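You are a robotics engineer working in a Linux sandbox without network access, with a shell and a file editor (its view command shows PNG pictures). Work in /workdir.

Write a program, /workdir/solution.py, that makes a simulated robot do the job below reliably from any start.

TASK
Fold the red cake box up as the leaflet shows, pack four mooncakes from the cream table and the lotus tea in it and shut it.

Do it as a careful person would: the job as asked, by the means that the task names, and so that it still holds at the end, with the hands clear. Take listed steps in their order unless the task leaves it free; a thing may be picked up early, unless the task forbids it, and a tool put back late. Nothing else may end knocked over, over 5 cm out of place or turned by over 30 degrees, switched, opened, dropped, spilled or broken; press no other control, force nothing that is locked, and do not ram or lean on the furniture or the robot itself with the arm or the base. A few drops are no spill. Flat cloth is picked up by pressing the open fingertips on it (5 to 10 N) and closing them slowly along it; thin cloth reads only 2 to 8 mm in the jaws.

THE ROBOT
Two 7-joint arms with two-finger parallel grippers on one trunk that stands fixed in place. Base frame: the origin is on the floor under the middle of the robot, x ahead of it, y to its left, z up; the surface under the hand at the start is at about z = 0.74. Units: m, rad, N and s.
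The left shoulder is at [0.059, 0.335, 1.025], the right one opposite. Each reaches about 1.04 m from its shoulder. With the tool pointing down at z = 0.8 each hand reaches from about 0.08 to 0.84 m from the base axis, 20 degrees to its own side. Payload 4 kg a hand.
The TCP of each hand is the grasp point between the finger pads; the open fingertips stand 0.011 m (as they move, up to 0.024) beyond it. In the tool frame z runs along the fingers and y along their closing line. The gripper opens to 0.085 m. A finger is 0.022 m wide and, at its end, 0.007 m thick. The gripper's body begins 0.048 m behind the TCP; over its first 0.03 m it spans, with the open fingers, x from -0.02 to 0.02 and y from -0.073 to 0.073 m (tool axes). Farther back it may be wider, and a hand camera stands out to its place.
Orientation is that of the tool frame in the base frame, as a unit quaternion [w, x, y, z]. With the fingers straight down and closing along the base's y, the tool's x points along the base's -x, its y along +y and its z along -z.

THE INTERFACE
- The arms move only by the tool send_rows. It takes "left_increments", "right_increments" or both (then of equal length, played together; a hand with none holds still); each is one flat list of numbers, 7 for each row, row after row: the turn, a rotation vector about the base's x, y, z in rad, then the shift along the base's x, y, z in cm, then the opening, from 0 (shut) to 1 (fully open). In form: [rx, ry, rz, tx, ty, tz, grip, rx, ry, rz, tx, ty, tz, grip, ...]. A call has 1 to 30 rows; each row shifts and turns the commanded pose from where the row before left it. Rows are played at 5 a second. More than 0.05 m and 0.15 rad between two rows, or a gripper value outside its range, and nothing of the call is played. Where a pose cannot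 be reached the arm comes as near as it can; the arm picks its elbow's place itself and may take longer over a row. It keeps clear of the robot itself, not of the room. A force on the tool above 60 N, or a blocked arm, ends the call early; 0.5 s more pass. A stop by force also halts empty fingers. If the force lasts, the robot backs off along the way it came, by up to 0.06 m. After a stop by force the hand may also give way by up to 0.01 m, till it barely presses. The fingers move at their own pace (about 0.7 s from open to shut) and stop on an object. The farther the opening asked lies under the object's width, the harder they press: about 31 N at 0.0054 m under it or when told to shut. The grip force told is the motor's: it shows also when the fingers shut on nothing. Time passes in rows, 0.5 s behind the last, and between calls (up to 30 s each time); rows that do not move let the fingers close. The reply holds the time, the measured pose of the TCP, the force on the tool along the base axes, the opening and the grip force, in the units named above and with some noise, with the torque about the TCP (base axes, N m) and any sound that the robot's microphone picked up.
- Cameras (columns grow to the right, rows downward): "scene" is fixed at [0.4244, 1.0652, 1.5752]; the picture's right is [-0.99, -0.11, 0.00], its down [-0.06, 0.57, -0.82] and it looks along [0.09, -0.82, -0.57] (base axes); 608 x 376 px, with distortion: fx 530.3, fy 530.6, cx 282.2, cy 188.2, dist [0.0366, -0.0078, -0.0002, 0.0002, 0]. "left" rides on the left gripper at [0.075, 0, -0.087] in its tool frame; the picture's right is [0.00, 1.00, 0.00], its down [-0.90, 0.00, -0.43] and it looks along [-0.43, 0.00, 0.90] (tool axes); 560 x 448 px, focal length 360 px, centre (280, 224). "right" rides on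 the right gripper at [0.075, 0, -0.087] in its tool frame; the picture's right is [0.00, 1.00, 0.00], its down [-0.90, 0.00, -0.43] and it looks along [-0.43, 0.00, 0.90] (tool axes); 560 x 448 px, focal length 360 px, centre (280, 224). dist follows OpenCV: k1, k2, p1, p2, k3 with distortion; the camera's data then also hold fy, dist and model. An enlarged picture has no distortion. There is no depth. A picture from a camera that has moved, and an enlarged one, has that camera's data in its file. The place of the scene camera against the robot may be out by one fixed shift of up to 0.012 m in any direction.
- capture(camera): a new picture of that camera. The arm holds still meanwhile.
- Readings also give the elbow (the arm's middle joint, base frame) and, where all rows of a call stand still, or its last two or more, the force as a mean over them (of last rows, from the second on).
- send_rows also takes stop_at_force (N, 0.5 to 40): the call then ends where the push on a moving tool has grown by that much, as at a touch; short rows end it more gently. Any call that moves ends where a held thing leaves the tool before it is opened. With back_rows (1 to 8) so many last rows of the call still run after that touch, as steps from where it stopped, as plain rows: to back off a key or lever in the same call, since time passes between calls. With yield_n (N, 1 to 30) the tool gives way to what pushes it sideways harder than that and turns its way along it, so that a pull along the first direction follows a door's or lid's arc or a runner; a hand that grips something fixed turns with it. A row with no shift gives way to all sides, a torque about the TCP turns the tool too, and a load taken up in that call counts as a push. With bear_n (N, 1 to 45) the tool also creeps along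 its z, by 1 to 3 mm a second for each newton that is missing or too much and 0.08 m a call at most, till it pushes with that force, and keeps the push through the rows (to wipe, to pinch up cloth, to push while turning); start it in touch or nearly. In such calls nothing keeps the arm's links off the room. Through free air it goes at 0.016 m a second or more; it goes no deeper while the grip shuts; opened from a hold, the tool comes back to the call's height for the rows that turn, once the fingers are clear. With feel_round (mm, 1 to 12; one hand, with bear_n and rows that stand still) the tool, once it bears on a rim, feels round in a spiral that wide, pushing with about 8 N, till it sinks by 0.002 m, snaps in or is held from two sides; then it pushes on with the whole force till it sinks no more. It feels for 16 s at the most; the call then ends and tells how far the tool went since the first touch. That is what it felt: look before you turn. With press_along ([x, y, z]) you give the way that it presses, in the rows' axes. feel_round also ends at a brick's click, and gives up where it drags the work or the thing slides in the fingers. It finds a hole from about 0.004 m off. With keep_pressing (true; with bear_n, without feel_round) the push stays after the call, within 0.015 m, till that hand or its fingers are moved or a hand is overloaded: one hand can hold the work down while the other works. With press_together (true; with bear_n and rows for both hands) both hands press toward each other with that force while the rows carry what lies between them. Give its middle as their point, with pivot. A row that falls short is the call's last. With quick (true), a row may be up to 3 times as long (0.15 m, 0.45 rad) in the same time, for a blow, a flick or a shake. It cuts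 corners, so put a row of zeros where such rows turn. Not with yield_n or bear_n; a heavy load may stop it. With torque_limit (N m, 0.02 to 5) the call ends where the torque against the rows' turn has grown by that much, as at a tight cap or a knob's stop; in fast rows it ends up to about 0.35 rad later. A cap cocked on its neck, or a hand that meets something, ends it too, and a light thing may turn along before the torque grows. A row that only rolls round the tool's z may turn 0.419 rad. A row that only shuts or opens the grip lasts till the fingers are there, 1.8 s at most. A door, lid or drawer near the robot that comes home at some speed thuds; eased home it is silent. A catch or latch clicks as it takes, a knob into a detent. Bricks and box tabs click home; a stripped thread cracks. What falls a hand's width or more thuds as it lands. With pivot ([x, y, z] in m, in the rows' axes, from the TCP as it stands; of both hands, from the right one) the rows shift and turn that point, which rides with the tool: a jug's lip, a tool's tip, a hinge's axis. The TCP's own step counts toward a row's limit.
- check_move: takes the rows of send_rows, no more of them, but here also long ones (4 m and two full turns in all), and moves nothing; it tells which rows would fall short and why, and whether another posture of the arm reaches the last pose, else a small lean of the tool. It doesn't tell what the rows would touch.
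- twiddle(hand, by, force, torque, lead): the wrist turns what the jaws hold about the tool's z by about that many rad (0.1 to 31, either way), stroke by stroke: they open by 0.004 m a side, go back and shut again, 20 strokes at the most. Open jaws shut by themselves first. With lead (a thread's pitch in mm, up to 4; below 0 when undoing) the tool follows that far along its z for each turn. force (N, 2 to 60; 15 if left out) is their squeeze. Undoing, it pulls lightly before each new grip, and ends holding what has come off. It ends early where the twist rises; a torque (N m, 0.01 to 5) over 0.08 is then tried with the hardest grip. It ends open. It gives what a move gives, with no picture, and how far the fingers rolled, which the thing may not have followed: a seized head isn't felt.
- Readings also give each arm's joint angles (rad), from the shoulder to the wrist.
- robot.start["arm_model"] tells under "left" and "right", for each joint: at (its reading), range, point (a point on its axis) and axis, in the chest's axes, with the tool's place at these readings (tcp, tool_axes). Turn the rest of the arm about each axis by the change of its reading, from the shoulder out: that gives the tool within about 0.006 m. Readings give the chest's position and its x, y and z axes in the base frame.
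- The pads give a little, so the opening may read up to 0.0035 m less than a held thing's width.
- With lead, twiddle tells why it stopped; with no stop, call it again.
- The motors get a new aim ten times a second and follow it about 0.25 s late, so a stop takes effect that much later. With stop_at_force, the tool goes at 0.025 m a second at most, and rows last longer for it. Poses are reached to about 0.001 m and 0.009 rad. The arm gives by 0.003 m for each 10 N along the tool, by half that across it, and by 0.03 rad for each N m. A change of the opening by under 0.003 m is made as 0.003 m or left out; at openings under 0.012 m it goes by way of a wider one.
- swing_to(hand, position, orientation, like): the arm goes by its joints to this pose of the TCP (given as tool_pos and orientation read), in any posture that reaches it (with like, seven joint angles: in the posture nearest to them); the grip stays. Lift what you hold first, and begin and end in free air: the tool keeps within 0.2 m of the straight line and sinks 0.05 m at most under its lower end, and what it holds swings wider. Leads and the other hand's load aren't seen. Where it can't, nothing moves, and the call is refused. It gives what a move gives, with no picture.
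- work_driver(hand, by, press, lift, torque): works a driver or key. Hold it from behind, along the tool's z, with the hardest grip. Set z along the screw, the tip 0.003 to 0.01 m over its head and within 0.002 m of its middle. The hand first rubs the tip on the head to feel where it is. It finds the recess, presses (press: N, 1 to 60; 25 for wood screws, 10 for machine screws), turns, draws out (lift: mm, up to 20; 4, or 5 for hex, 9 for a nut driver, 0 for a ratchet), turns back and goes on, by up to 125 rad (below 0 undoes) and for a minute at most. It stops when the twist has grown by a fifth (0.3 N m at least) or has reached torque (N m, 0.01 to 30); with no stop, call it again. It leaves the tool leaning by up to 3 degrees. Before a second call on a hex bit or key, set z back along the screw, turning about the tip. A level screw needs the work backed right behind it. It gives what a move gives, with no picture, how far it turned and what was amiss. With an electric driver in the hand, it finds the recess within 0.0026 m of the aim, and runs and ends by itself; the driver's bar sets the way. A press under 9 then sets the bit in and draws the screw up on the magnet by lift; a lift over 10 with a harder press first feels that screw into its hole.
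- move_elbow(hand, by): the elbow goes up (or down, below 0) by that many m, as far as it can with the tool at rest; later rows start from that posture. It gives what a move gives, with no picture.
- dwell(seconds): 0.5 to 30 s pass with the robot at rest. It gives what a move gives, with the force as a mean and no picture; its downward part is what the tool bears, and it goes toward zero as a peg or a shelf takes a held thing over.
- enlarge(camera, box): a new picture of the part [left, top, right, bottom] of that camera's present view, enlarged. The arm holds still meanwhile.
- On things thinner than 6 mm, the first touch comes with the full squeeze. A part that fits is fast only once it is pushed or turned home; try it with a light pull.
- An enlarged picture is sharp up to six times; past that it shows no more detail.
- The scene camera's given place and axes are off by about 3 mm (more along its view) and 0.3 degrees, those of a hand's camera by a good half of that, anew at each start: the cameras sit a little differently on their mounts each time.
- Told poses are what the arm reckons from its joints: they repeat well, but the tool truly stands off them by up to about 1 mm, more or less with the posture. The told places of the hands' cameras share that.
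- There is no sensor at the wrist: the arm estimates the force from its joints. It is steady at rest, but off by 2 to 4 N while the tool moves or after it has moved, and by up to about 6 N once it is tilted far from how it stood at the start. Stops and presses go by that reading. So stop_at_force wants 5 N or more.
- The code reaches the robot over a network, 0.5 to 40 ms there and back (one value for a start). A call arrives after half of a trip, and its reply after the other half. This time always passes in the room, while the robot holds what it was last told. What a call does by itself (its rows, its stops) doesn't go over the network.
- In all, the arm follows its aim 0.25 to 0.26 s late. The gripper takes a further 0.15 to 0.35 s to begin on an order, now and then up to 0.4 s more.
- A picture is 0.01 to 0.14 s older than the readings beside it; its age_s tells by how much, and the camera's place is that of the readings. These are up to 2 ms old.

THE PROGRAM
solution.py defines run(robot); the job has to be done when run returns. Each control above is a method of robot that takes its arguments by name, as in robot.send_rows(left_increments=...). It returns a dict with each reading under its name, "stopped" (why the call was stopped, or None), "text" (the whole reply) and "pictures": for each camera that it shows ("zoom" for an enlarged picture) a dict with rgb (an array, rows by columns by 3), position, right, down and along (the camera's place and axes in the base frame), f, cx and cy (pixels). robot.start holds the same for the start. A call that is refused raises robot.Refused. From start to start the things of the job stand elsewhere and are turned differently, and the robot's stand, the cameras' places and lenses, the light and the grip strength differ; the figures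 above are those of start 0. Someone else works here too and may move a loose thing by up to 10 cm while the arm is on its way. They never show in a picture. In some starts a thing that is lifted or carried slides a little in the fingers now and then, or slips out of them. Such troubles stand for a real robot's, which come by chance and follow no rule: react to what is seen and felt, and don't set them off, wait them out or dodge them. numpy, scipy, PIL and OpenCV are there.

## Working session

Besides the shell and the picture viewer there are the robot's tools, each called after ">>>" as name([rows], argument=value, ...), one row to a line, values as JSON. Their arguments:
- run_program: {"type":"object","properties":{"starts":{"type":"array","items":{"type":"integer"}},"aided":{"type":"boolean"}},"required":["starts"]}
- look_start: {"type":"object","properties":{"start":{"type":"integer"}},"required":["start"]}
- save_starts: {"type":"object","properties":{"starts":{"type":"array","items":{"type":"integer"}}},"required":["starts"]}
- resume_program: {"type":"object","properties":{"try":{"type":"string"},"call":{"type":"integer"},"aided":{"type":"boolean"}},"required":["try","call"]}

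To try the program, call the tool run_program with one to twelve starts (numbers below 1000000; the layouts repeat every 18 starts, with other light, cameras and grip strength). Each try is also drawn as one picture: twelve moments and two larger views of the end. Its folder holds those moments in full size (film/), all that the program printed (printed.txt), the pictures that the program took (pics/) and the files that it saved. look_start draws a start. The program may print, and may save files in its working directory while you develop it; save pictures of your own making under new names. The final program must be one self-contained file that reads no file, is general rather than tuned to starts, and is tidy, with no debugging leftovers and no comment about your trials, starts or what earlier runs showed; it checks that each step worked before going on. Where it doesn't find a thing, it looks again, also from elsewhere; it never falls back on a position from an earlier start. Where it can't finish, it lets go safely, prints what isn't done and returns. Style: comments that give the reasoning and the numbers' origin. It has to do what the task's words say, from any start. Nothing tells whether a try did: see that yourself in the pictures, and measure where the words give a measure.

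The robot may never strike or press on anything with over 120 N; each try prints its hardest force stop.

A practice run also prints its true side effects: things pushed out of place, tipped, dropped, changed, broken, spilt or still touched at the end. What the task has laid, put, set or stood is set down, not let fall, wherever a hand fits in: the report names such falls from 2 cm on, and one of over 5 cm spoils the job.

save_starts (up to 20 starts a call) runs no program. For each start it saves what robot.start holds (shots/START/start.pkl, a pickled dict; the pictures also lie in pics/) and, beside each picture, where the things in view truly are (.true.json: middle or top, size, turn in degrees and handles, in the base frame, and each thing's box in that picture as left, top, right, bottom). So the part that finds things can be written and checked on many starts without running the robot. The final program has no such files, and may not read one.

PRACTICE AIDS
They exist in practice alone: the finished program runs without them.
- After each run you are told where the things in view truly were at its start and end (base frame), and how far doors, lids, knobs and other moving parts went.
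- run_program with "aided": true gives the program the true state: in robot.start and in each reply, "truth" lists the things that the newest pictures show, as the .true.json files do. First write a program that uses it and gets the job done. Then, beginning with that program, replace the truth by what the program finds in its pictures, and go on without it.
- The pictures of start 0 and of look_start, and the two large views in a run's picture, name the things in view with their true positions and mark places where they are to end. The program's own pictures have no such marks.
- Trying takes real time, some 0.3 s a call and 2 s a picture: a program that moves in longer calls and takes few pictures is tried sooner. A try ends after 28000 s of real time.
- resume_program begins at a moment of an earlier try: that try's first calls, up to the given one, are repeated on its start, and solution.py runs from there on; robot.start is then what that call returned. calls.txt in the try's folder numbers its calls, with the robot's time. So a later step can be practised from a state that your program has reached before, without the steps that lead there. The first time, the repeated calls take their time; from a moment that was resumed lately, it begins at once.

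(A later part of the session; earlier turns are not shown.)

View /workdir/view/a.png

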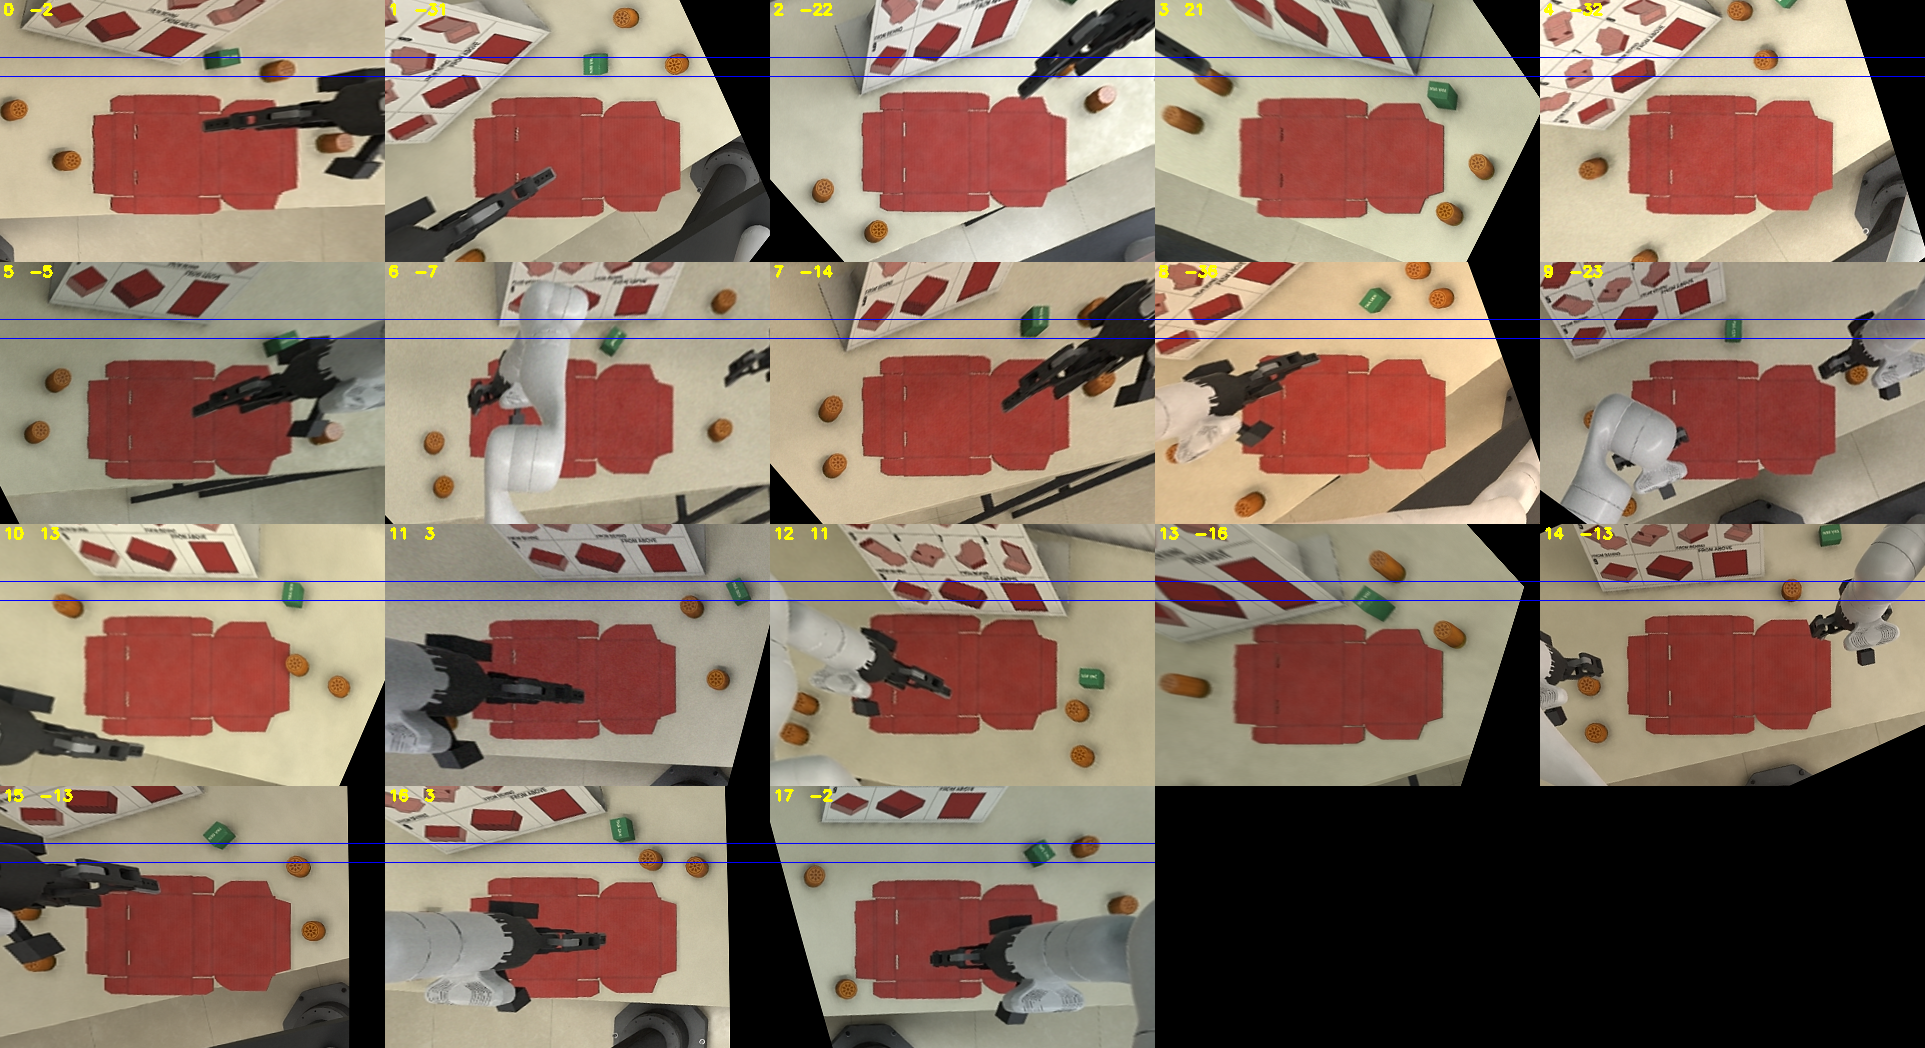

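```bash
cd /workdir; cat > dev/lib1.py <<'EOF'
import numpy as np, builtins
from collections import namedtuple
from scipy.spatial.transform import Rotation as Rot
_log=open('log.txt','w')
def print(*a): builtins.print(*a,file=_log,flush=True)
np.set_printoptions(precision=1,suppress=True,linewidth=200)
HANDS=('left','right')
def sin(d): return np.sin(np.radians(d))
def cos(d): return np.cos(np.radians(d))
def turn(axis,d): return Rot.from_rotvec(np.radians(d)*np.array(axis,float)).as_matrix()
def rx(d): return turn([1,0,0],d)
def ry(d): return turn([0,1,0],d)
def rz(d): return turn([0,0,1],d)
def vec(*a): return np.array(a,float)
DOWN=np.diag([-1.,1,-1]); EZ=vec(0,0,1)
def mat(q): return Rot.from_quat([q[1],q[2],q[3],q[0]]).as_matrix()
def reach(gap): return 11+np.sqrt(57.5**2-(37-(85-gap)/2)**2)-44
def tool(yaw,lean): return turn([-lean[1],lean[0],0],1)@rz(yaw)@DOWN
def untool(R,near):
    up=-R[:,2]; s=np.hypot(up[0],up[1]); lean=up[:2]/max(s,1e-9)*np.degrees(np.arctan2(s,up[2]))
    M=tool(0,lean)@DOWN; M=M.T@R@DOWN; yaw=np.degrees(np.arctan2(M[1,0],M[0,0]))
    return near+(yaw-near+180)%360-180,lean
def pose(p,yaw=0,lean=(0,0),gap=0,at=(0,0,0)):
    """7-vector: tip centre, yaw, lean x, lean y, gap; `at` is the tool point that is put at p"""
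    return np.r_[np.array(p,float)-tool(yaw,lean)@np.array(at,float),yaw,lean[0],lean[1],gap]
def poseR(p,R,near,gap=0,at=(0,0,0)):
    yaw,lean=untool(R,near); return pose(p,yaw,lean,gap,at)
MID={'left':125,'right':-125}
class Bot:
    def __init__(s,robot):
        s.r=robot; s.last=robot.start; s.cmd={}; s.frame([0,0,0],0); s.heard=[]
        for h in HANDS: s.sync(h,MID[h],max(0,s.last[h+'_finger_gap']*1000))
    def sync(s,h,near=None,gap=None):
        near=s.cmd[h][3] if near is None else near; gap=s.cmd[h][6] if gap is None else min(85,gap)
        R=mat(s.last[h+'_orientation']); s.cmd[h]=poseR(np.array(s.last[h+'_tool_pos'])*1000+R[:,2]*reach(gap),R,near,gap)
    def frame(s,o,yaw): s.o=np.array(o,float); s.B=rz(yaw); s.yaw=yaw
    def world(s,P): return np.r_[s.o+s.B@P[:3],P[3]+s.yaw,s.B[:2,:2]@P[4:6],P[6]]
    def local(s,P): return np.r_[s.B.T@(P[:3]-s.o),P[3]-s.yaw,s.B[:2,:2].T@P[4:6],P[6]]
    def now(s,h): return s.local(s.cmd[h])
    def truth(s,cam='scene',show=True):
        T={}
        for c in cam.split():
            for t in s.r.capture(camera=c)['truth']: T[t['name'].replace('red cake box ','')]=t
        if show:
            b=T.get('red cake box')
            print('  T %.1f'%s.last['clock'],' '.join('%s=%.1f'%(''.join(w[0] for w in k.split()),t['now']) for k,t in sorted(T.items()) if 'now' in t and abs(t['now'])>.5), b and '| %s %.0f %d'%(s.B.T@(np.array(b['centre'])*1000-s.o),b['yaw']%360-180-s.yaw,b['tilt']))
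        return T
    def tip(s,h,at=(0,0,0)):
        R=mat(s.last[h+'_orientation']); p=np.array(s.last[h+'_tool_pos'])*1000+R[:,2]*reach(s.last[h+'_finger_gap']*1000)+R@np.array(at,float)
        return s.B.T@(p-s.o)
    def force(s,h): return s.B.T@np.array(s.last[h+'_force'])
    def say(s,t='',hs=HANDS):
        print('%-9s t=%.1f'%(t,s.last['clock']),*['%s %s F%s g%.1f/%.0f'%(h[0],s.tip(h),s.force(h),s.last[h+'_finger_gap']*1000,s.last[h+'_finger_force']) for h in ([hs] if isinstance(hs,str) else hs)])
    def note(s):
        x=[l for l in s.last['text'].split('\n') if l.strip() and not l.startswith(('left_','right_','chest','clock')) and 'joints allow' not in l]
        if x or s.last['stopped']: print('   !! t=%.1f'%s.last['clock'],s.last['stopped'] or '',x)
    @staticmethod
    def tcp(P):
        R=tool(P[3],P[4:6]); return P[:3]-R[:,2]*reach(P[6]),R
    def go(s,left=None,right=None,step=35,deg=7.5,**kw):
        W={h:[s.cmd[h]]+[s.world(P) for P in w] for h,w in(('left',left),('right',right)) if w is not None}
        n=max(len(w) for w in W.values())
        for w in W.values(): w+=[w[-1]]*(n-len(w))
        rows={h:[] for h in W}
        for k in range(1,n):
            m=1
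            for w in W.values():
                d=w[k]-w[k-1]; a=np.hypot(d[4],d[5]); upright=max(np.abs(w[k][4:6]).max(),np.abs(w[k-1][4:6]).max())<1e-6
                m=max(m,np.linalg.norm(d[:3])/step,(abs(d[3])+a)/deg)
            m=int(np.ceil(m-1e-6))
            for h,w in W.items(): rows[h]+=[w[k-1]+(w[k]-w[k-1])*j/m for j in range(1,m+1)]
        n=len(rows[h]); size=int(np.ceil(n/np.ceil(n/30)))
        for a in range(0,n,size):
            args={}
            for h,w in rows.items():
                flat=[]; p0,R0=s.tcp(s.cmd[h])
                for P in w[a:a+size]:
                    p,R=s.tcp(P); flat+=[*Rot.from_matrix(R@R0.T).as_rotvec(),*(p-p0)/10,min(1,max(0,P[6]/85))]; p0,R0=p,R
                args[h+'_increments']=[float(v) for v in flat]; s.cmd[h]=P
            s.last=s.r.send_rows(**args,**kw); s.note()
            if s.last['stopped']:
                for h in W: s.sync(h)
                return False
        return True
    def over(s,left=None,right=None,z=110):
        """up, across, and down to the poses"""
        W={}
        for h,P in(('left',left),('right',right)):
            if P is None: continue
            A=s.now(h); A[2]=max(A[2],z); C=P.copy(); C[2]=max(C[2],z); W[h]=[A,C,P]
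        return s.go(**W)
    def dwell(s,t): s.last=s.r.dwell(seconds=t); s.note()
def reframe(b,T=None,cam='scene',show=True):
    T=T or b.truth(cam,show=show); c=np.array(T['red cake box']['centre'])*1000; c[2]=740
    b.frame(c,T['red cake box']['yaw']%360-180); return T
def up(P,z): P=P.copy(); P[2]+=z; return P
def shift(P,*d): P=P.copy(); P[:len(d)]+=d; return P
OTHER={'left':'right','right':'left'}
EOF
cat > dev/s1.py <<'EOF'
def press(b,h,P,toward=(0,0),depth=11):
    b.go(**{h:[up(P,3),up(P,-3),shift(P,toward[0],toward[1],-depth)]},step=4); b.say('hold',h)
def lift_edge(b,h,hinge,u,L,yaw,top,push=12,lean=5,dth=5):
    u=vec(*u,0); H=vec(*hinge,1.5); ln=u[:2]*lean
    at=vec(0,np.sign(tool(yaw,ln)[:,1]@u)*42.5,0)
    def P(r,a,z=0): return pose(H+u*r*cos(a)+EZ*(r*sin(a)+z-1.5*cos(a))+u*1.5*sin(a),yaw,ln,85,at)
    return P,at
def side(b,sx):
    h='left' if sx>0 else 'right'; o=OTHER[h]; Y={'left':90,'right':-90}
    hold=pose([-sx*55,0,5],Y[o],(-sx*22,0))
    P,at=lift_edge(b,h,(sx*106.5,0),(sx,0),47,Y[h],132)
    b.over(**{o:up(hold,12),h:P(57,0,8)},z=70)
    press(b,o,hold,(sx*8,0))
    b.go(**{h:[P(57,0,-3)]},step=3); z0=b.tip(h,at)[2]
    b.go(**{h:[P(34,0,z0-1)]},step=4); print('edge',z0,b.tip(h,at),b.force(h))
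    b.go(**{h:[P(34,a,z0+min(3,a/3)) for a in range(5,41,5)]},step=4); b.say('40'); 
    b.go(**{h:[P(36,a,z0) for a in range(45,134,4)]},step=6); b.say('top'); b.truth()
    b.dwell(8)
    b.go(**{h:[P(36,a,z0) for a in (120,105,90,75,60)]+[P(50,55,30)]},step=15); b.go(**{o:[up(hold,70)]}); b.say('done'); reframe(b)
def ear(b,sx,sy,top=142):
    h='left' if sy>0 else 'right'; o=OTHER[h]
    hold=pose([-sx*20,-sy*45,5],0,(0,-sy*20))
    z=18; tilt=12 if sy>0 else 2
    def P(a,r=40):
        d=vec(-sx*sin(a),sy*cos(a),0); n=vec(sx*cos(a),sy*sin(a),0)   # along the ear, and its outer normal
        corner=vec(-np.sign(n[0])*11,-np.sign(n[1])*10,0)
        ext=abs(n[0])*11+abs(n[1])*12+1.5
        return pose(vec(sx*(106.5+sin(tilt)*z*1.5),sy*83,z)+d*r+n*ext,0,(0,0))
    b.over(**{o:up(hold,12),h:P(-22)},z=80)
    press(b,o,hold,depth=5)
    b.go(**{h:[P(a) for a in np.linspace(-10,top,16)]},step=10); b.say('ear'); b.truth(h)
    b.dwell(4)
    b.go(**{h:[P(top-15),up(P(top-15),60)],o:[b.now(o),up(hold,80)]},step=15); reframe(b,cam='scene '+h)
def run(robot):
    b=Bot(robot); reframe(b)
    side(b,-1); side(b,1)
    ear(b,-1,1); ear(b,1,1)
EOF
cat dev/lib1.py dev/s1.py > solution.py
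```

```text
(no output)
```

>>> run_program(starts=[17], aided=true)

```text
start 17: the program ran to its end; ended at 96 s after 41 calls; force stops 0; side effects: none; picture: runs/017_start17/film.png
truly, at the start (base frame, m): red cake box middle [0.56, 0.101, 0.741], turned 178.0 degrees; mooncake middle [0.732, 0.393, 0.753], turned -93.0 degrees; red cake box inside top [0.56, 0.099, 0.743], turned 178.0 degrees; mooncake middle [0.628, -0.399, 0.753], turned -175.0 degrees; mooncake middle [0.783, -0.306, 0.753], turned 62.0 degrees; mooncake middle [0.44, 0.322, 0.753], turned -67.0 degrees; lotus tea middle [0.77, -0.187, 0.754], turned 34.0 degrees; red cake box front wall middle [0.564, 0.212, 0.741], turned to -0.0 degrees (shut 90.0, open 0.0); red cake box right front ear middle [0.434, 0.218, 0.741], turned to -0.0 degrees (shut 90.0, open 0.0); red cake box wall top middle [0.565, 0.239, 0.741], turned to -0.0 degrees (shut 90.0, open 0.0); red cake box inner wall middle [0.566, 0.266, 0.741], turned to -0.0 degrees (shut 90.0, open 0.0); red cake box lid flap middle [0.55, -0.216, 0.741], turned to 0.0 degrees (shut 90.0, open 0.0); red cake box right side middle [0.43, 0.105, 0.741], turned to 0.0 degrees (shut 90.0, open 0.0); red cake box lid middle [0.554, -0.115, 0.741], turned to 0.0 degrees (shut 90.0, open 0.0); red cake box right lid wing middle [0.433, -0.114, 0.741], turned to 0.0 degrees (shut 90.0, open 0.0); red cake box left front ear middle [0.695, 0.209, 0.741], turned to -0.0 degrees (shut 90.0, open 0.0)
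truly, at the end (base frame, m): red cake box middle [0.519, 0.068, 0.742], turned -176.0 degrees; mooncake middle [0.732, 0.393, 0.753], turned -93.0 degrees; red cake box inside top [0.519, 0.066, 0.743], turned -176.0 degrees; mooncake middle [0.628, -0.399, 0.753], turned -175.0 degrees; mooncake middle [0.783, -0.306, 0.753], turned 62.0 degrees; mooncake middle [0.44, 0.322, 0.753], turned -67.0 degrees; red cake box left front ear middle [0.623, 0.187, 0.765], turned to 1.4 degrees (shut 90.0, open 0.0); red cake box left side middle [0.631, 0.075, 0.765], turned to 75.1 degrees (shut 90.0, open 0.0); red cake box back wall middle [0.526, -0.043, 0.742], turned to -0.0 degrees (shut 90.0, open 0.0); red cake box front wall middle [0.511, 0.178, 0.741], turned to 0.0 degrees (shut 90.0, open 0.0); red cake box wall top middle [0.51, 0.206, 0.741], turned to 0.0 degrees (shut 90.0, open 0.0); red cake box right side middle [0.389, 0.059, 0.746], turned to 10.6 degrees (shut 90.0, open 0.0); red cake box left back ear middle [0.638, -0.035, 0.765], turned to 0.0 degrees (shut 90.0, open 0.0); red cake box inner wall middle [0.508, 0.232, 0.742], turned to 0.0 degrees (shut 90.0, open 0.0); red cake box right back ear middle [0.396, -0.051, 0.746], turned to 0.0 degrees (shut 90.0, open 0.0); red cake box right front ear middle [0.382, 0.171, 0.746], turned to -0.0 degrees (shut 90.0, open 0.0)
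truly, parts that move: red cake box front wall turns from 90 (shut) to 0 (open) degrees: -0 at the start, -0 to 1 on the way, 0 at the end; red cake box right front ear turns from 90 (shut) to 0 (open) degrees: -0 at the start, -0 to -0 on the way, -0 at the end; red cake box wall top turns from 90 (shut) to 0 (open) degrees: -0 at the start, -0 to -0 on the way, 0 at the end; red cake box inner wall turns from 90 (shut) to 0 (open) degrees: -0 at the start, -0 to -0 on the way, 0 at the end; red cake box lid flap turns from 90 (shut) to 0 (open) degrees: 0 at the start, 0 to 0 on the way, 0 at the end; red cake box right side turns from 90 (shut) to 0 (open) degrees: 0 at the start, 0 to 29.3 on the way, 10.6 at the end; red cake box lid turns from 90 (shut) to 0 (open) degrees: 0 at the start, 0 to 0 on the way, 0 at the end; red cake box right lid wing turns from 90 (shut) to 0 (open) degrees: 0 at the start, 0 to 0 on the way, 0 at the end
```

```bash
cd /workdir; d=$(ls -d runs/* | tail -1); echo $d; cat $d/log.txt
```

```text
runs/017_start17
  T 0.0  | [560. 101. 741.] -2 0
hold      t=6.3 l [51.9  0.1  2.7] F[ 4.8  1.7 11.6] g0.0/33
edge 0.2666571880573656 [-150.8    3.1    0.2] [-11.5  -0.8   2.8]
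40        t=12.5 l [53.   0.2  3. ] F[ 7.3  2.1 11.6] g0.0/33 r [-100.     2.    26.1] F[-9.5 -0.  -1.5] g85.5/1
top       t=17.6 l [53.   0.2  3. ] F[ 7.4  2.  11.7] g0.0/33 r [-99.5   1.8  26.9] F[-9.3 -0.2 -0.7] g85.5/1
  T 17.6 ls=0.6 rs=29.0 | [ 5.  -0.8  1. ] 0 0
done      t=29.4 l [54.4  0.6 74.7] F[-0.7  0.8  0. ] g0.0/33 r [-145.     1.    71.4] F[ 1.  -0.3 -1.8] g85.3/0
  T 29.4 ls=0.6 rs=12.6 | [2.  0.1 2. ] 0 0
hold      t=33.7 r [-98.2   4.8   3.2] F[-5.8 -4.  21.2] g0.0/26
edge -0.29101889029175254 [153.1   2.2   6.1] [21.1  1.1  0.5]
40        t=39.3 l [99.1  1.8 33. ] F[11.7  0.   1.5] g85.5/1 r [-104.3    7.4    2.8] F[-13.6  -2.5  23.1] g0.0/26
top       t=44.4 l [41.8 -0.1 35.2] F[2.1 1.5 3.6] g85.3/1 r [-103.8    7.5    2.7] F[-12.1  -1.5  21.3] g0.0/26
  T 44.4 fw=0.8 ls=125.9 rs=9.0 | [-0.3  9.   1. ] 2 0
done      t=56.3 l [94.   0.9 74.5] F[0.3 2.8 0.2] g85.3/0 r [-105.9    0.6   70.3] F[ 0.4 -1.2 -2. ] g0.0/26
  T 56.3 fw=0.7 ls=75.0 rs=10.5 | [2.8 5.1 2. ] 2 0
   !! t=59.6 stopped in row 14 (left hand): the arm was blocked (hand on the other arm); the commanded pose is now the measured one ['stops so far: 1', 'stopped in row 14 (left hand): the arm was blocked (hand on the other arm); the commanded pose is now the measured one']
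   !! t=63.3  ['stops so far: 1']
   !! t=67.2  ['stops so far: 1']
hold      t=67.2 r [  2.7 -30.    4.2] F[1.8 1.3 2.4] g0.0/26
   !! t=70.9  ['stops so far: 1']
   !! t=74.6  ['stops so far: 1']
ear       t=74.6 l [-64.5  57.2  20.2] F[-1.4  2.7  0.5] g0.0/34 r [  2.8 -29.8   4.3] F[1.3 0.7 1.4] g0.0/26
  T 74.6 fw=0.7 ls=75.0 rs=10.5 | [-1.  0.  1.] 0 0
   !! t=79.1  ['stops so far: 1']
   !! t=81.0  ['stops so far: 1']
  T 81.0 fw=0.7 ls=75.0 rs=10.5 | [-1.  0.  2.] 0 0
   !! t=83.6  ['stops so far: 1']
   !! t=85.3  ['stops so far: 1']
hold      t=85.3 r [-37.4 -29.8   4.3] F[1.9 0.8 1.2] g0.0/26
   !! t=89.3  ['stops so far: 1']
ear       t=89.3 l [82.9 56.9 21. ] F[-0.3  1.  -1.2] g0.0/33 r [-37.4 -29.7   4.4] F[1.4 0.8 1.3] g0.0/26
  T 89.3 lfe=1.4 ls=76.3 rs=10.6 | [-42. -39.   1.] 3 0
   !! t=93.8  ['stops so far: 1']
   !! t=95.7  ['stops so far: 1']
  T 95.7 lfe=1.4 ls=75.1 rs=10.6 | [-45. -38.   2.] 4 0
```

```bash
cd /workdir; ls; ls dev tools runs; cat dev/lib1.py; cat dev/s1.py
```

```text
dev
pics
runs
shots
solution.py
start0
tools
view
dev:
e1.py
kin.py
lib0.py
lib1.py
s1.py

runs:
002_start14
003_start17
004_start17
005_start17
006_start17
007_start17
008_start17
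009_start17
010_start17
011_start17
012_start17
013_start0
014_start0
015_start0
016_start17
017_start17

tools:
montage.py
util.py
import numpy as np, builtins
from collections import namedtuple
from scipy.spatial.transform import Rotation as Rot
_log=open('log.txt','w')
def print(*a): builtins.print(*a,file=_log,flush=True)
np.set_printoptions(precision=1,suppress=True,linewidth=200)
HANDS=('left','right')
def sin(d): return np.sin(np.radians(d))
def cos(d): return np.cos(np.radians(d))
def turn(axis,d): return Rot.from_rotvec(np.radians(d)*np.array(axis,float)).as_matrix()
def rx(d): return turn([1,0,0],d)
def ry(d): return turn([0,1,0],d)
def rz(d): return turn([0,0,1],d)
def vec(*a): return np.array(a,float)
DOWN=np.diag([-1.,1,-1]); EZ=vec(0,0,1)
def mat(q): return Rot.from_quat([q[1],q[2],q[3],q[0]]).as_matrix()
def reach(gap): return 11+np.sqrt(57.5**2-(37-(85-gap)/2)**2)-44
def tool(yaw,lean): return turn([-lean[1],lean[0],0],1)@rz(yaw)@DOWN
def untool(R,near):
    up=-R[:,2]; s=np.hypot(up[0],up[1]); lean=up[:2]/max(s,1e-9)*np.degrees(np.arctan2(s,up[2]))
    M=tool(0,lean)@DOWN; M=M.T@R@DOWN; yaw=np.degrees(np.arctan2(M[1,0],M[0,0]))
    return near+(yaw-near+180)%360-180,lean
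def pose(p,yaw=0,lean=(0,0),gap=0,at=(0,0,0)):
    """7-vector: tip centre, yaw, lean x, lean y, gap; `at` is the tool point that is put at p"""
    return np.r_[np.array(p,float)-tool(yaw,lean)@np.array(at,float),yaw,lean[0],lean[1],gap]
def poseR(p,R,near,gap=0,at=(0,0,0)):
    yaw,lean=untool(R,near); return pose(p,yaw,lean,gap,at)
MID={'left':125,'right':-125}
class Bot:
    def __init__(s,robot):
        s.r=robot; s.last=robot.start; s.cmd={}; s.frame([0,0,0],0); s.heard=[]
        for h in HANDS: s.sync(h,MID[h],max(0,s.last[h+'_finger_gap']*1000))
    def sync(s,h,near=None,gap=None):
        near=s.cmd[h][3] if near is None else near; gap=s.cmd[h][6] if gap is None else min(85,gap)
        R=mat(s.last[h+'_orientation']); s.cmd[h]=poseR(np.array(s.last[h+'_tool_pos'])*1000+R[:,2]*reach(gap),R,near,gap)
    def frame(s,o,yaw): s.o=np.array(o,float); s.B=rz(yaw); s.yaw=yaw
    def world(s,P): return np.r_[s.o+s.B@P[:3],P[3]+s.yaw,s.B[:2,:2]@P[4:6],P[6]]
    def local(s,P): return np.r_[s.B.T@(P[:3]-s.o),P[3]-s.yaw,s.B[:2,:2].T@P[4:6],P[6]]
    def now(s,h): return s.local(s.cmd[h])
    def truth(s,cam='scene',show=True):
        T={}
        for c in cam.split():
            for t in s.r.capture(camera=c)['truth']: T[t['name'].replace('red cake box ','')]=t
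        if show:
            b=T.get('red cake box')
            print('  T %.1f'%s.last['clock'],' '.join('%s=%.1f'%(''.join(w[0] for w in k.split()),t['now']) for k,t in sorted(T.items()) if 'now' in t and abs(t['now'])>.5), b and '| %s %.0f %d'%(s.B.T@(np.array(b['centre'])*1000-s.o),b['yaw']%360-180-s.yaw,b['tilt']))
        return T
    def tip(s,h,at=(0,0,0)):
        R=mat(s.last[h+'_orientation']); p=np.array(s.last[h+'_tool_pos'])*1000+R[:,2]*reach(s.last[h+'_finger_gap']*1000)+R@np.array(at,float)
        return s.B.T@(p-s.o)
    def force(s,h): return s.B.T@np.array(s.last[h+'_force'])
    def say(s,t='',hs=HANDS):
        print('%-9s t=%.1f'%(t,s.last['clock']),*['%s %s F%s g%.1f/%.0f'%(h[0],s.tip(h),s.force(h),s.last[h+'_finger_gap']*1000,s.last[h+'_finger_force']) for h in ([hs] if isinstance(hs,str) else hs)])
    def note(s):
        x=[l for l in s.last['text'].split('\n') if l.strip() and not l.startswith(('left_','right_','chest','clock')) and 'joints allow' not in l]
        if x or s.last['stopped']: print('   !! t=%.1f'%s.last['clock'],s.last['stopped'] or '',x)
    @staticmethod
    def tcp(P):
        R=tool(P[3],P[4:6]); return P[:3]-R[:,2]*reach(P[6]),R
    def go(s,left=None,right=None,step=35,deg=7.5,**kw):
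        W={h:[s.cmd[h]]+[s.world(P) for P in w] for h,w in(('left',left),('right',right)) if w is not None}
        n=max(len(w) for w in W.values())
        for w in W.values(): w+=[w[-1]]*(n-len(w))
        rows={h:[] for h in W}
        for k in range(1,n):
            m=1
            for w in W.values():
                d=w[k]-w[k-1]; a=np.hypot(d[4],d[5]); upright=max(np.abs(w[k][4:6]).max(),np.abs(w[k-1][4:6]).max())<1e-6
                m=max(m,np.linalg.norm(d[:3])/step,(abs(d[3])+a)/deg)
            m=int(np.ceil(m-1e-6))
            for h,w in W.items(): rows[h]+=[w[k-1]+(w[k]-w[k-1])*j/m for j in range(1,m+1)]
        n=len(rows[h]); size=int(np.ceil(n/np.ceil(n/30)))
        for a in range(0,n,size):
            args={}
            for h,w in rows.items():
                flat=[]; p0,R0=s.tcp(s.cmd[h])
                for P in w[a:a+size]:
                    p,R=s.tcp(P); flat+=[*Rot.from_matrix(R@R0.T).as_rotvec(),*(p-p0)/10,min(1,max(0,P[6]/85))]; p0,R0=p,R
                args[h+'_increments']=[float(v) for v in flat]; s.cmd[h]=P
            s.last=s.r.send_rows(**args,**kw); s.note()
            if s.last['stopped']:
                for h in W: s.sync(h)
                return False
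        return True
    def over(s,left=None,right=None,z=110):
        """up, across, and down to the poses"""
        W={}
        for h,P in(('left',left),('right',right)):
            if P is None: continue
            A=s.now(h); A[2]=max(A[2],z); C=P.copy(); C[2]=max(C[2],z); W[h]=[A,C,P]
        return s.go(**W)
    def dwell(s,t): s.last=s.r.dwell(seconds=t); s.note()
def reframe(b,T=None,cam='scene',show=True):
    T=T or b.truth(cam,show=show); c=np.array(T['red cake box']['centre'])*1000; c[2]=740
    b.frame(c,T['red cake box']['yaw']%360-180); return T
def up(P,z): P=P.copy(); P[2]+=z; return P
def shift(P,*d): P=P.copy(); P[:len(d)]+=d; return P
OTHER={'left':'right','right':'left'}
def press(b,h,P,toward=(0,0),depth=11):
    b.go(**{h:[up(P,3),up(P,-3),shift(P,toward[0],toward[1],-depth)]},step=4); b.say('hold',h)
def lift_edge(b,h,hinge,u,L,yaw,top,push=12,lean=5,dth=5):
    u=vec(*u,0); H=vec(*hinge,1.5); ln=u[:2]*lean
    at=vec(0,np.sign(tool(yaw,ln)[:,1]@u)*42.5,0)
    def P(r,a,z=0): return pose(H+u*r*cos(a)+EZ*(r*sin(a)+z-1.5*cos(a))+u*1.5*sin(a),yaw,ln,85,at)
    return P,at
def side(b,sx):
    h='left' if sx>0 else 'right'; o=OTHER[h]; Y={'left':90,'right':-90}
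    hold=pose([-sx*55,0,5],Y[o],(-sx*22,0))
    P,at=lift_edge(b,h,(sx*106.5,0),(sx,0),47,Y[h],132)
    b.over(**{o:up(hold,12),h:P(57,0,8)},z=70)
    press(b,o,hold,(sx*8,0))
    b.go(**{h:[P(57,0,-3)]},step=3); z0=b.tip(h,at)[2]
    b.go(**{h:[P(34,0,z0-1)]},step=4); print('edge',z0,b.tip(h,at),b.force(h))
    b.go(**{h:[P(34,a,z0+min(3,a/3)) for a in range(5,41,5)]},step=4); b.say('40'); 
    b.go(**{h:[P(36,a,z0) for a in range(45,134,4)]},step=6); b.say('top'); b.truth()
    b.dwell(8)
    b.go(**{h:[P(36,a,z0) for a in (120,105,90,75,60)]+[P(50,55,30)]},step=15); b.go(**{o:[up(hold,70)]}); b.say('done'); reframe(b)
def ear(b,sx,sy,top=142):
    h='left' if sy>0 else 'right'; o=OTHER[h]
    hold=pose([-sx*20,-sy*45,5],0,(0,-sy*20))
    z=18; tilt=12 if sy>0 else 2
    def P(a,r=40):
        d=vec(-sx*sin(a),sy*cos(a),0); n=vec(sx*cos(a),sy*sin(a),0)   # along the ear, and its outer normal
        corner=vec(-np.sign(n[0])*11,-np.sign(n[1])*10,0)
        ext=abs(n[0])*11+abs(n[1])*12+1.5
        return pose(vec(sx*(106.5+sin(tilt)*z*1.5),sy*83,z)+d*r+n*ext,0,(0,0))
    b.over(**{o:up(hold,12),h:P(-22)},z=80)
    press(b,o,hold,depth=5)
    b.go(**{h:[P(a) for a in np.linspace(-10,top,16)]},step=10); b.say('ear'); b.truth(h)
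    b.dwell(4)
    b.go(**{h:[P(top-15),up(P(top-15),60)],o:[b.now(o),up(hold,80)]},step=15); reframe(b,cam='scene '+h)
def run(robot):
    b=Bot(robot); reframe(b)
    side(b,-1); side(b,1)
    ear(b,-1,1); ear(b,1,1)
```

View /workdir/start0/pics/000_scene.png

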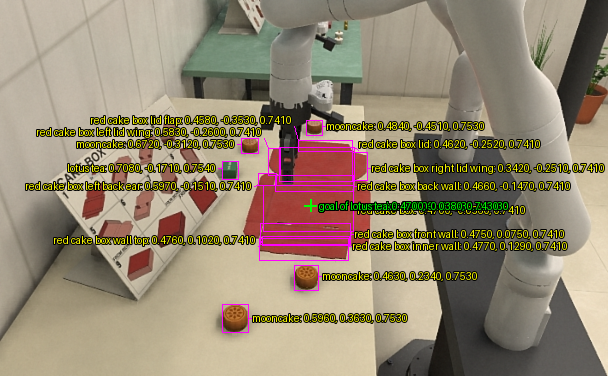

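```bash
cd /workdir; cat runs/017_start17/log.txt; cat runs/017_start17/calls.txt | cut -c1-200; ls view pics; cat dev/kin.py; cat tools/util.py
```

```text
  T 0.0  | [560. 101. 741.] -2 0
hold      t=6.3 l [51.9  0.1  2.7] F[ 4.8  1.7 11.6] g0.0/33
edge 0.2666571880573656 [-150.8    3.1    0.2] [-11.5  -0.8   2.8]
40        t=12.5 l [53.   0.2  3. ] F[ 7.3  2.1 11.6] g0.0/33 r [-100.     2.    26.1] F[-9.5 -0.  -1.5] g85.5/1
top       t=17.6 l [53.   0.2  3. ] F[ 7.4  2.  11.7] g0.0/33 r [-99.5   1.8  26.9] F[-9.3 -0.2 -0.7] g85.5/1
  T 17.6 ls=0.6 rs=29.0 | [ 5.  -0.8  1. ] 0 0
done      t=29.4 l [54.4  0.6 74.7] F[-0.7  0.8  0. ] g0.0/33 r [-145.     1.    71.4] F[ 1.  -0.3 -1.8] g85.3/0
  T 29.4 ls=0.6 rs=12.6 | [2.  0.1 2. ] 0 0
hold      t=33.7 r [-98.2   4.8   3.2] F[-5.8 -4.  21.2] g0.0/26
edge -0.29101889029175254 [153.1   2.2   6.1] [21.1  1.1  0.5]
40        t=39.3 l [99.1  1.8 33. ] F[11.7  0.   1.5] g85.5/1 r [-104.3    7.4    2.8] F[-13.6  -2.5  23.1] g0.0/26
top       t=44.4 l [41.8 -0.1 35.2] F[2.1 1.5 3.6] g85.3/1 r [-103.8    7.5    2.7] F[-12.1  -1.5  21.3] g0.0/26
  T 44.4 fw=0.8 ls=125.9 rs=9.0 | [-0.3  9.   1. ] 2 0
done      t=56.3 l [94.   0.9 74.5] F[0.3 2.8 0.2] g85.3/0 r [-105.9    0.6   70.3] F[ 0.4 -1.2 -2. ] g0.0/26
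  T 56.3 fw=0.7 ls=75.0 rs=10.5 | [2.8 5.1 2. ] 2 0
   !! t=59.6 stopped in row 14 (left hand): the arm was blocked (hand on the other arm); the commanded pose is now the measured one ['stops so far: 1', 'stopped in row 14 (left hand): the arm was blocked (hand on the other arm); the commanded pose is now the measured one']
   !! t=63.3  ['stops so far: 1']
   !! t=67.2  ['stops so far: 1']
hold      t=67.2 r [  2.7 -30.    4.2] F[1.8 1.3 2.4] g0.0/26
   !! t=70.9  ['stops so far: 1']
   !! t=74.6  ['stops so far: 1']
ear       t=74.6 l [-64.5  57.2  20.2] F[-1.4  2.7  0.5] g0.0/34 r [  2.8 -29.8   4.3] F[1.3 0.7 1.4] g0.0/26
  T 74.6 fw=0.7 ls=75.0 rs=10.5 | [-1.  0.  1.] 0 0
   !! t=79.1  ['stops so far: 1']
   !! t=81.0  ['stops so far: 1']
  T 81.0 fw=0.7 ls=75.0 rs=10.5 | [-1.  0.  2.] 0 0
   !! t=83.6  ['stops so far: 1']
   !! t=85.3  ['stops so far: 1']
hold      t=85.3 r [-37.4 -29.8   4.3] F[1.9 0.8 1.2] g0.0/26
   !! t=89.3  ['stops so far: 1']
ear       t=89.3 l [82.9 56.9 21. ] F[-0.3  1.  -1.2] g0.0/33 r [-37.4 -29.7   4.4] F[1.4 0.8 1.3] g0.0/26
  T 89.3 lfe=1.4 ls=76.3 rs=10.6 | [-42. -39.   1.] 3 0
   !! t=93.8  ['stops so far: 1']
   !! t=95.7  ['stops so far: 1']
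  T 95.7 lfe=1.4 ls=75.1 rs=10.6 | [-45. -38.   2.] 4 0
1 0.0 s capture
2 4.2 s send_rows
3 6.3 s send_rows
4 7.6 s send_rows
5 9.3 s send_rows
6 12.5 s send_rows
7 17.6 s send_rows
8 17.6 s capture
9 26.1 s dwell
10 28.3 s send_rows
11 29.4 s send_rows
12 29.4 s capture
13 31.6 s send_rows
14 33.7 s send_rows
15 35.0 s send_rows
16 36.8 s send_rows
17 39.3 s send_rows
18 44.4 s send_rows
19 44.4 s capture
20 53.0 s dwell
21 55.2 s send_rows
22 56.3 s send_rows
23 56.3 s capture
24 59.6 s send_rows
25 63.3 s send_rows
26 67.2 s send_rows
27 70.9 s send_rows
28 74.6 s send_rows
29 74.6 s capture
30 79.1 s dwell
31 81.0 s send_rows
32 81.1 s capture
33 81.1 s capture
34 83.6 s send_rows
35 85.3 s send_rows
36 89.3 s send_rows
37 89.3 s capture
38 93.8 s dwell
39 95.7 s send_rows
40 95.7 s capture
41 95.7 s capture
pics:

view:
a.png
b.png
class Arm:
    def __init__(s,start,h):
        m=start['arm_model'][h]; s.q0=np.array(m['at']); s.lim=np.array(m['range']); A=np.array(start['chest axes']).T
        c=np.array(start['chest position'])
        s.pt=(np.array(m['point'])@A.T+c)*1000; s.ax=np.array(m['axis'])@A.T; s.ax/=np.linalg.norm(s.ax,axis=1)[:,None]
        s.p=(A@np.array(m['tcp'])+c)*1000; s.R=A@np.array(m['tool_axes']).T
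    def fk(s,q):
        R=np.eye(3); t=np.zeros(3); P=[]; W=[]
        Rs=Rot.from_rotvec(s.ax*(q-s.q0)[:,None]).as_matrix()
        for i in range(7):
            P.append(R@s.pt[i]+t); W.append(R@s.ax[i])
            t=t+R@(s.pt[i]-Rs[i]@s.pt[i]); R=R@Rs[i]
        return R@s.p+t,R@s.R,np.array(P),np.array(W)
    def ik(s,p,R,q,n=60,margin=.05):
        q=np.array(q,float)
        for _ in range(n):
            p1,R1,P,W=s.fk(q)
            e=np.r_[(p-p1)/300,Rot.from_matrix(R@R1.T).as_rotvec()]
            if np.linalg.norm(e)<1e-3: return q
            J=np.r_[np.cross(W,p1-P).T/300,W.T]
            free=np.ones(7)
            for _ in range(2):
                Jf=J*free; d=Jf.T@np.linalg.solve(Jf@Jf.T+2e-3*np.eye(6),e)
                hit=((q<=s.lim[:,0]+margin)&(d<0))|((q>=s.lim[:,1]-margin)&(d>0))
                if not hit.any(): break
                free[hit]=0
            q=np.clip(q+d*min(1,.4/np.abs(d).max()),s.lim[:,0]+margin,s.lim[:,1]-margin)
        return None
import json, numpy as np, cv2, glob
from PIL import Image
def load(p):
    p=p.replace('.png','').replace('.json','')
    d=json.load(open(p+'.json')); d={k:(np.array(v) if isinstance(v,list) else v) for k,v in d.items()}
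    d['rgb']=np.array(Image.open(p+'.png').convert('RGB')); return d
def project(c,P):
    P=np.asarray(P,float)-c['position']
    z=P@c['along']; x=P@c['right']/z; y=P@c['down']/z
    if 'dist' in c:
        k1,k2,p1,p2,k3=c['dist']; r2=x*x+y*y; g=1+k1*r2+k2*r2**2+k3*r2**3
        x,y=x*g+2*p1*x*y+p2*(r2+2*x*x),y*g+p1*(r2+2*y*y)+2*p2*x*y
    return np.stack([c['cx']+c['f']*x,c['cy']+c.get('fy',c['f'])*y],-1)
def Rz(a): return np.array([[np.cos(a),-np.sin(a),0],[np.sin(a),np.cos(a),0],[0,0,1]])
def ortho(c,o,yaw,xr,yr,res,z=0.7425):
    xs=np.arange(xr[1],xr[0],-res); ys=np.arange(yr[1],yr[0],-res)
    X,Y=np.meshgrid(xs,ys,indexing='ij')
    P=np.stack([X,Y,0*X],-1)@Rz(yaw).T+[o[0],o[1],z]
    uv=(project(c,P)-0.5).astype(np.float32)
    im=cv2.remap(c['rgb'],uv[...,0],uv[...,1],cv2.INTER_CUBIC)
    h,w=c['rgb'].shape[:2]
    ok=(uv[...,0]>1)&(uv[...,0]<w-2)&(uv[...,1]>1)&(uv[...,1]<h-2)
    return im,ok,uv
```

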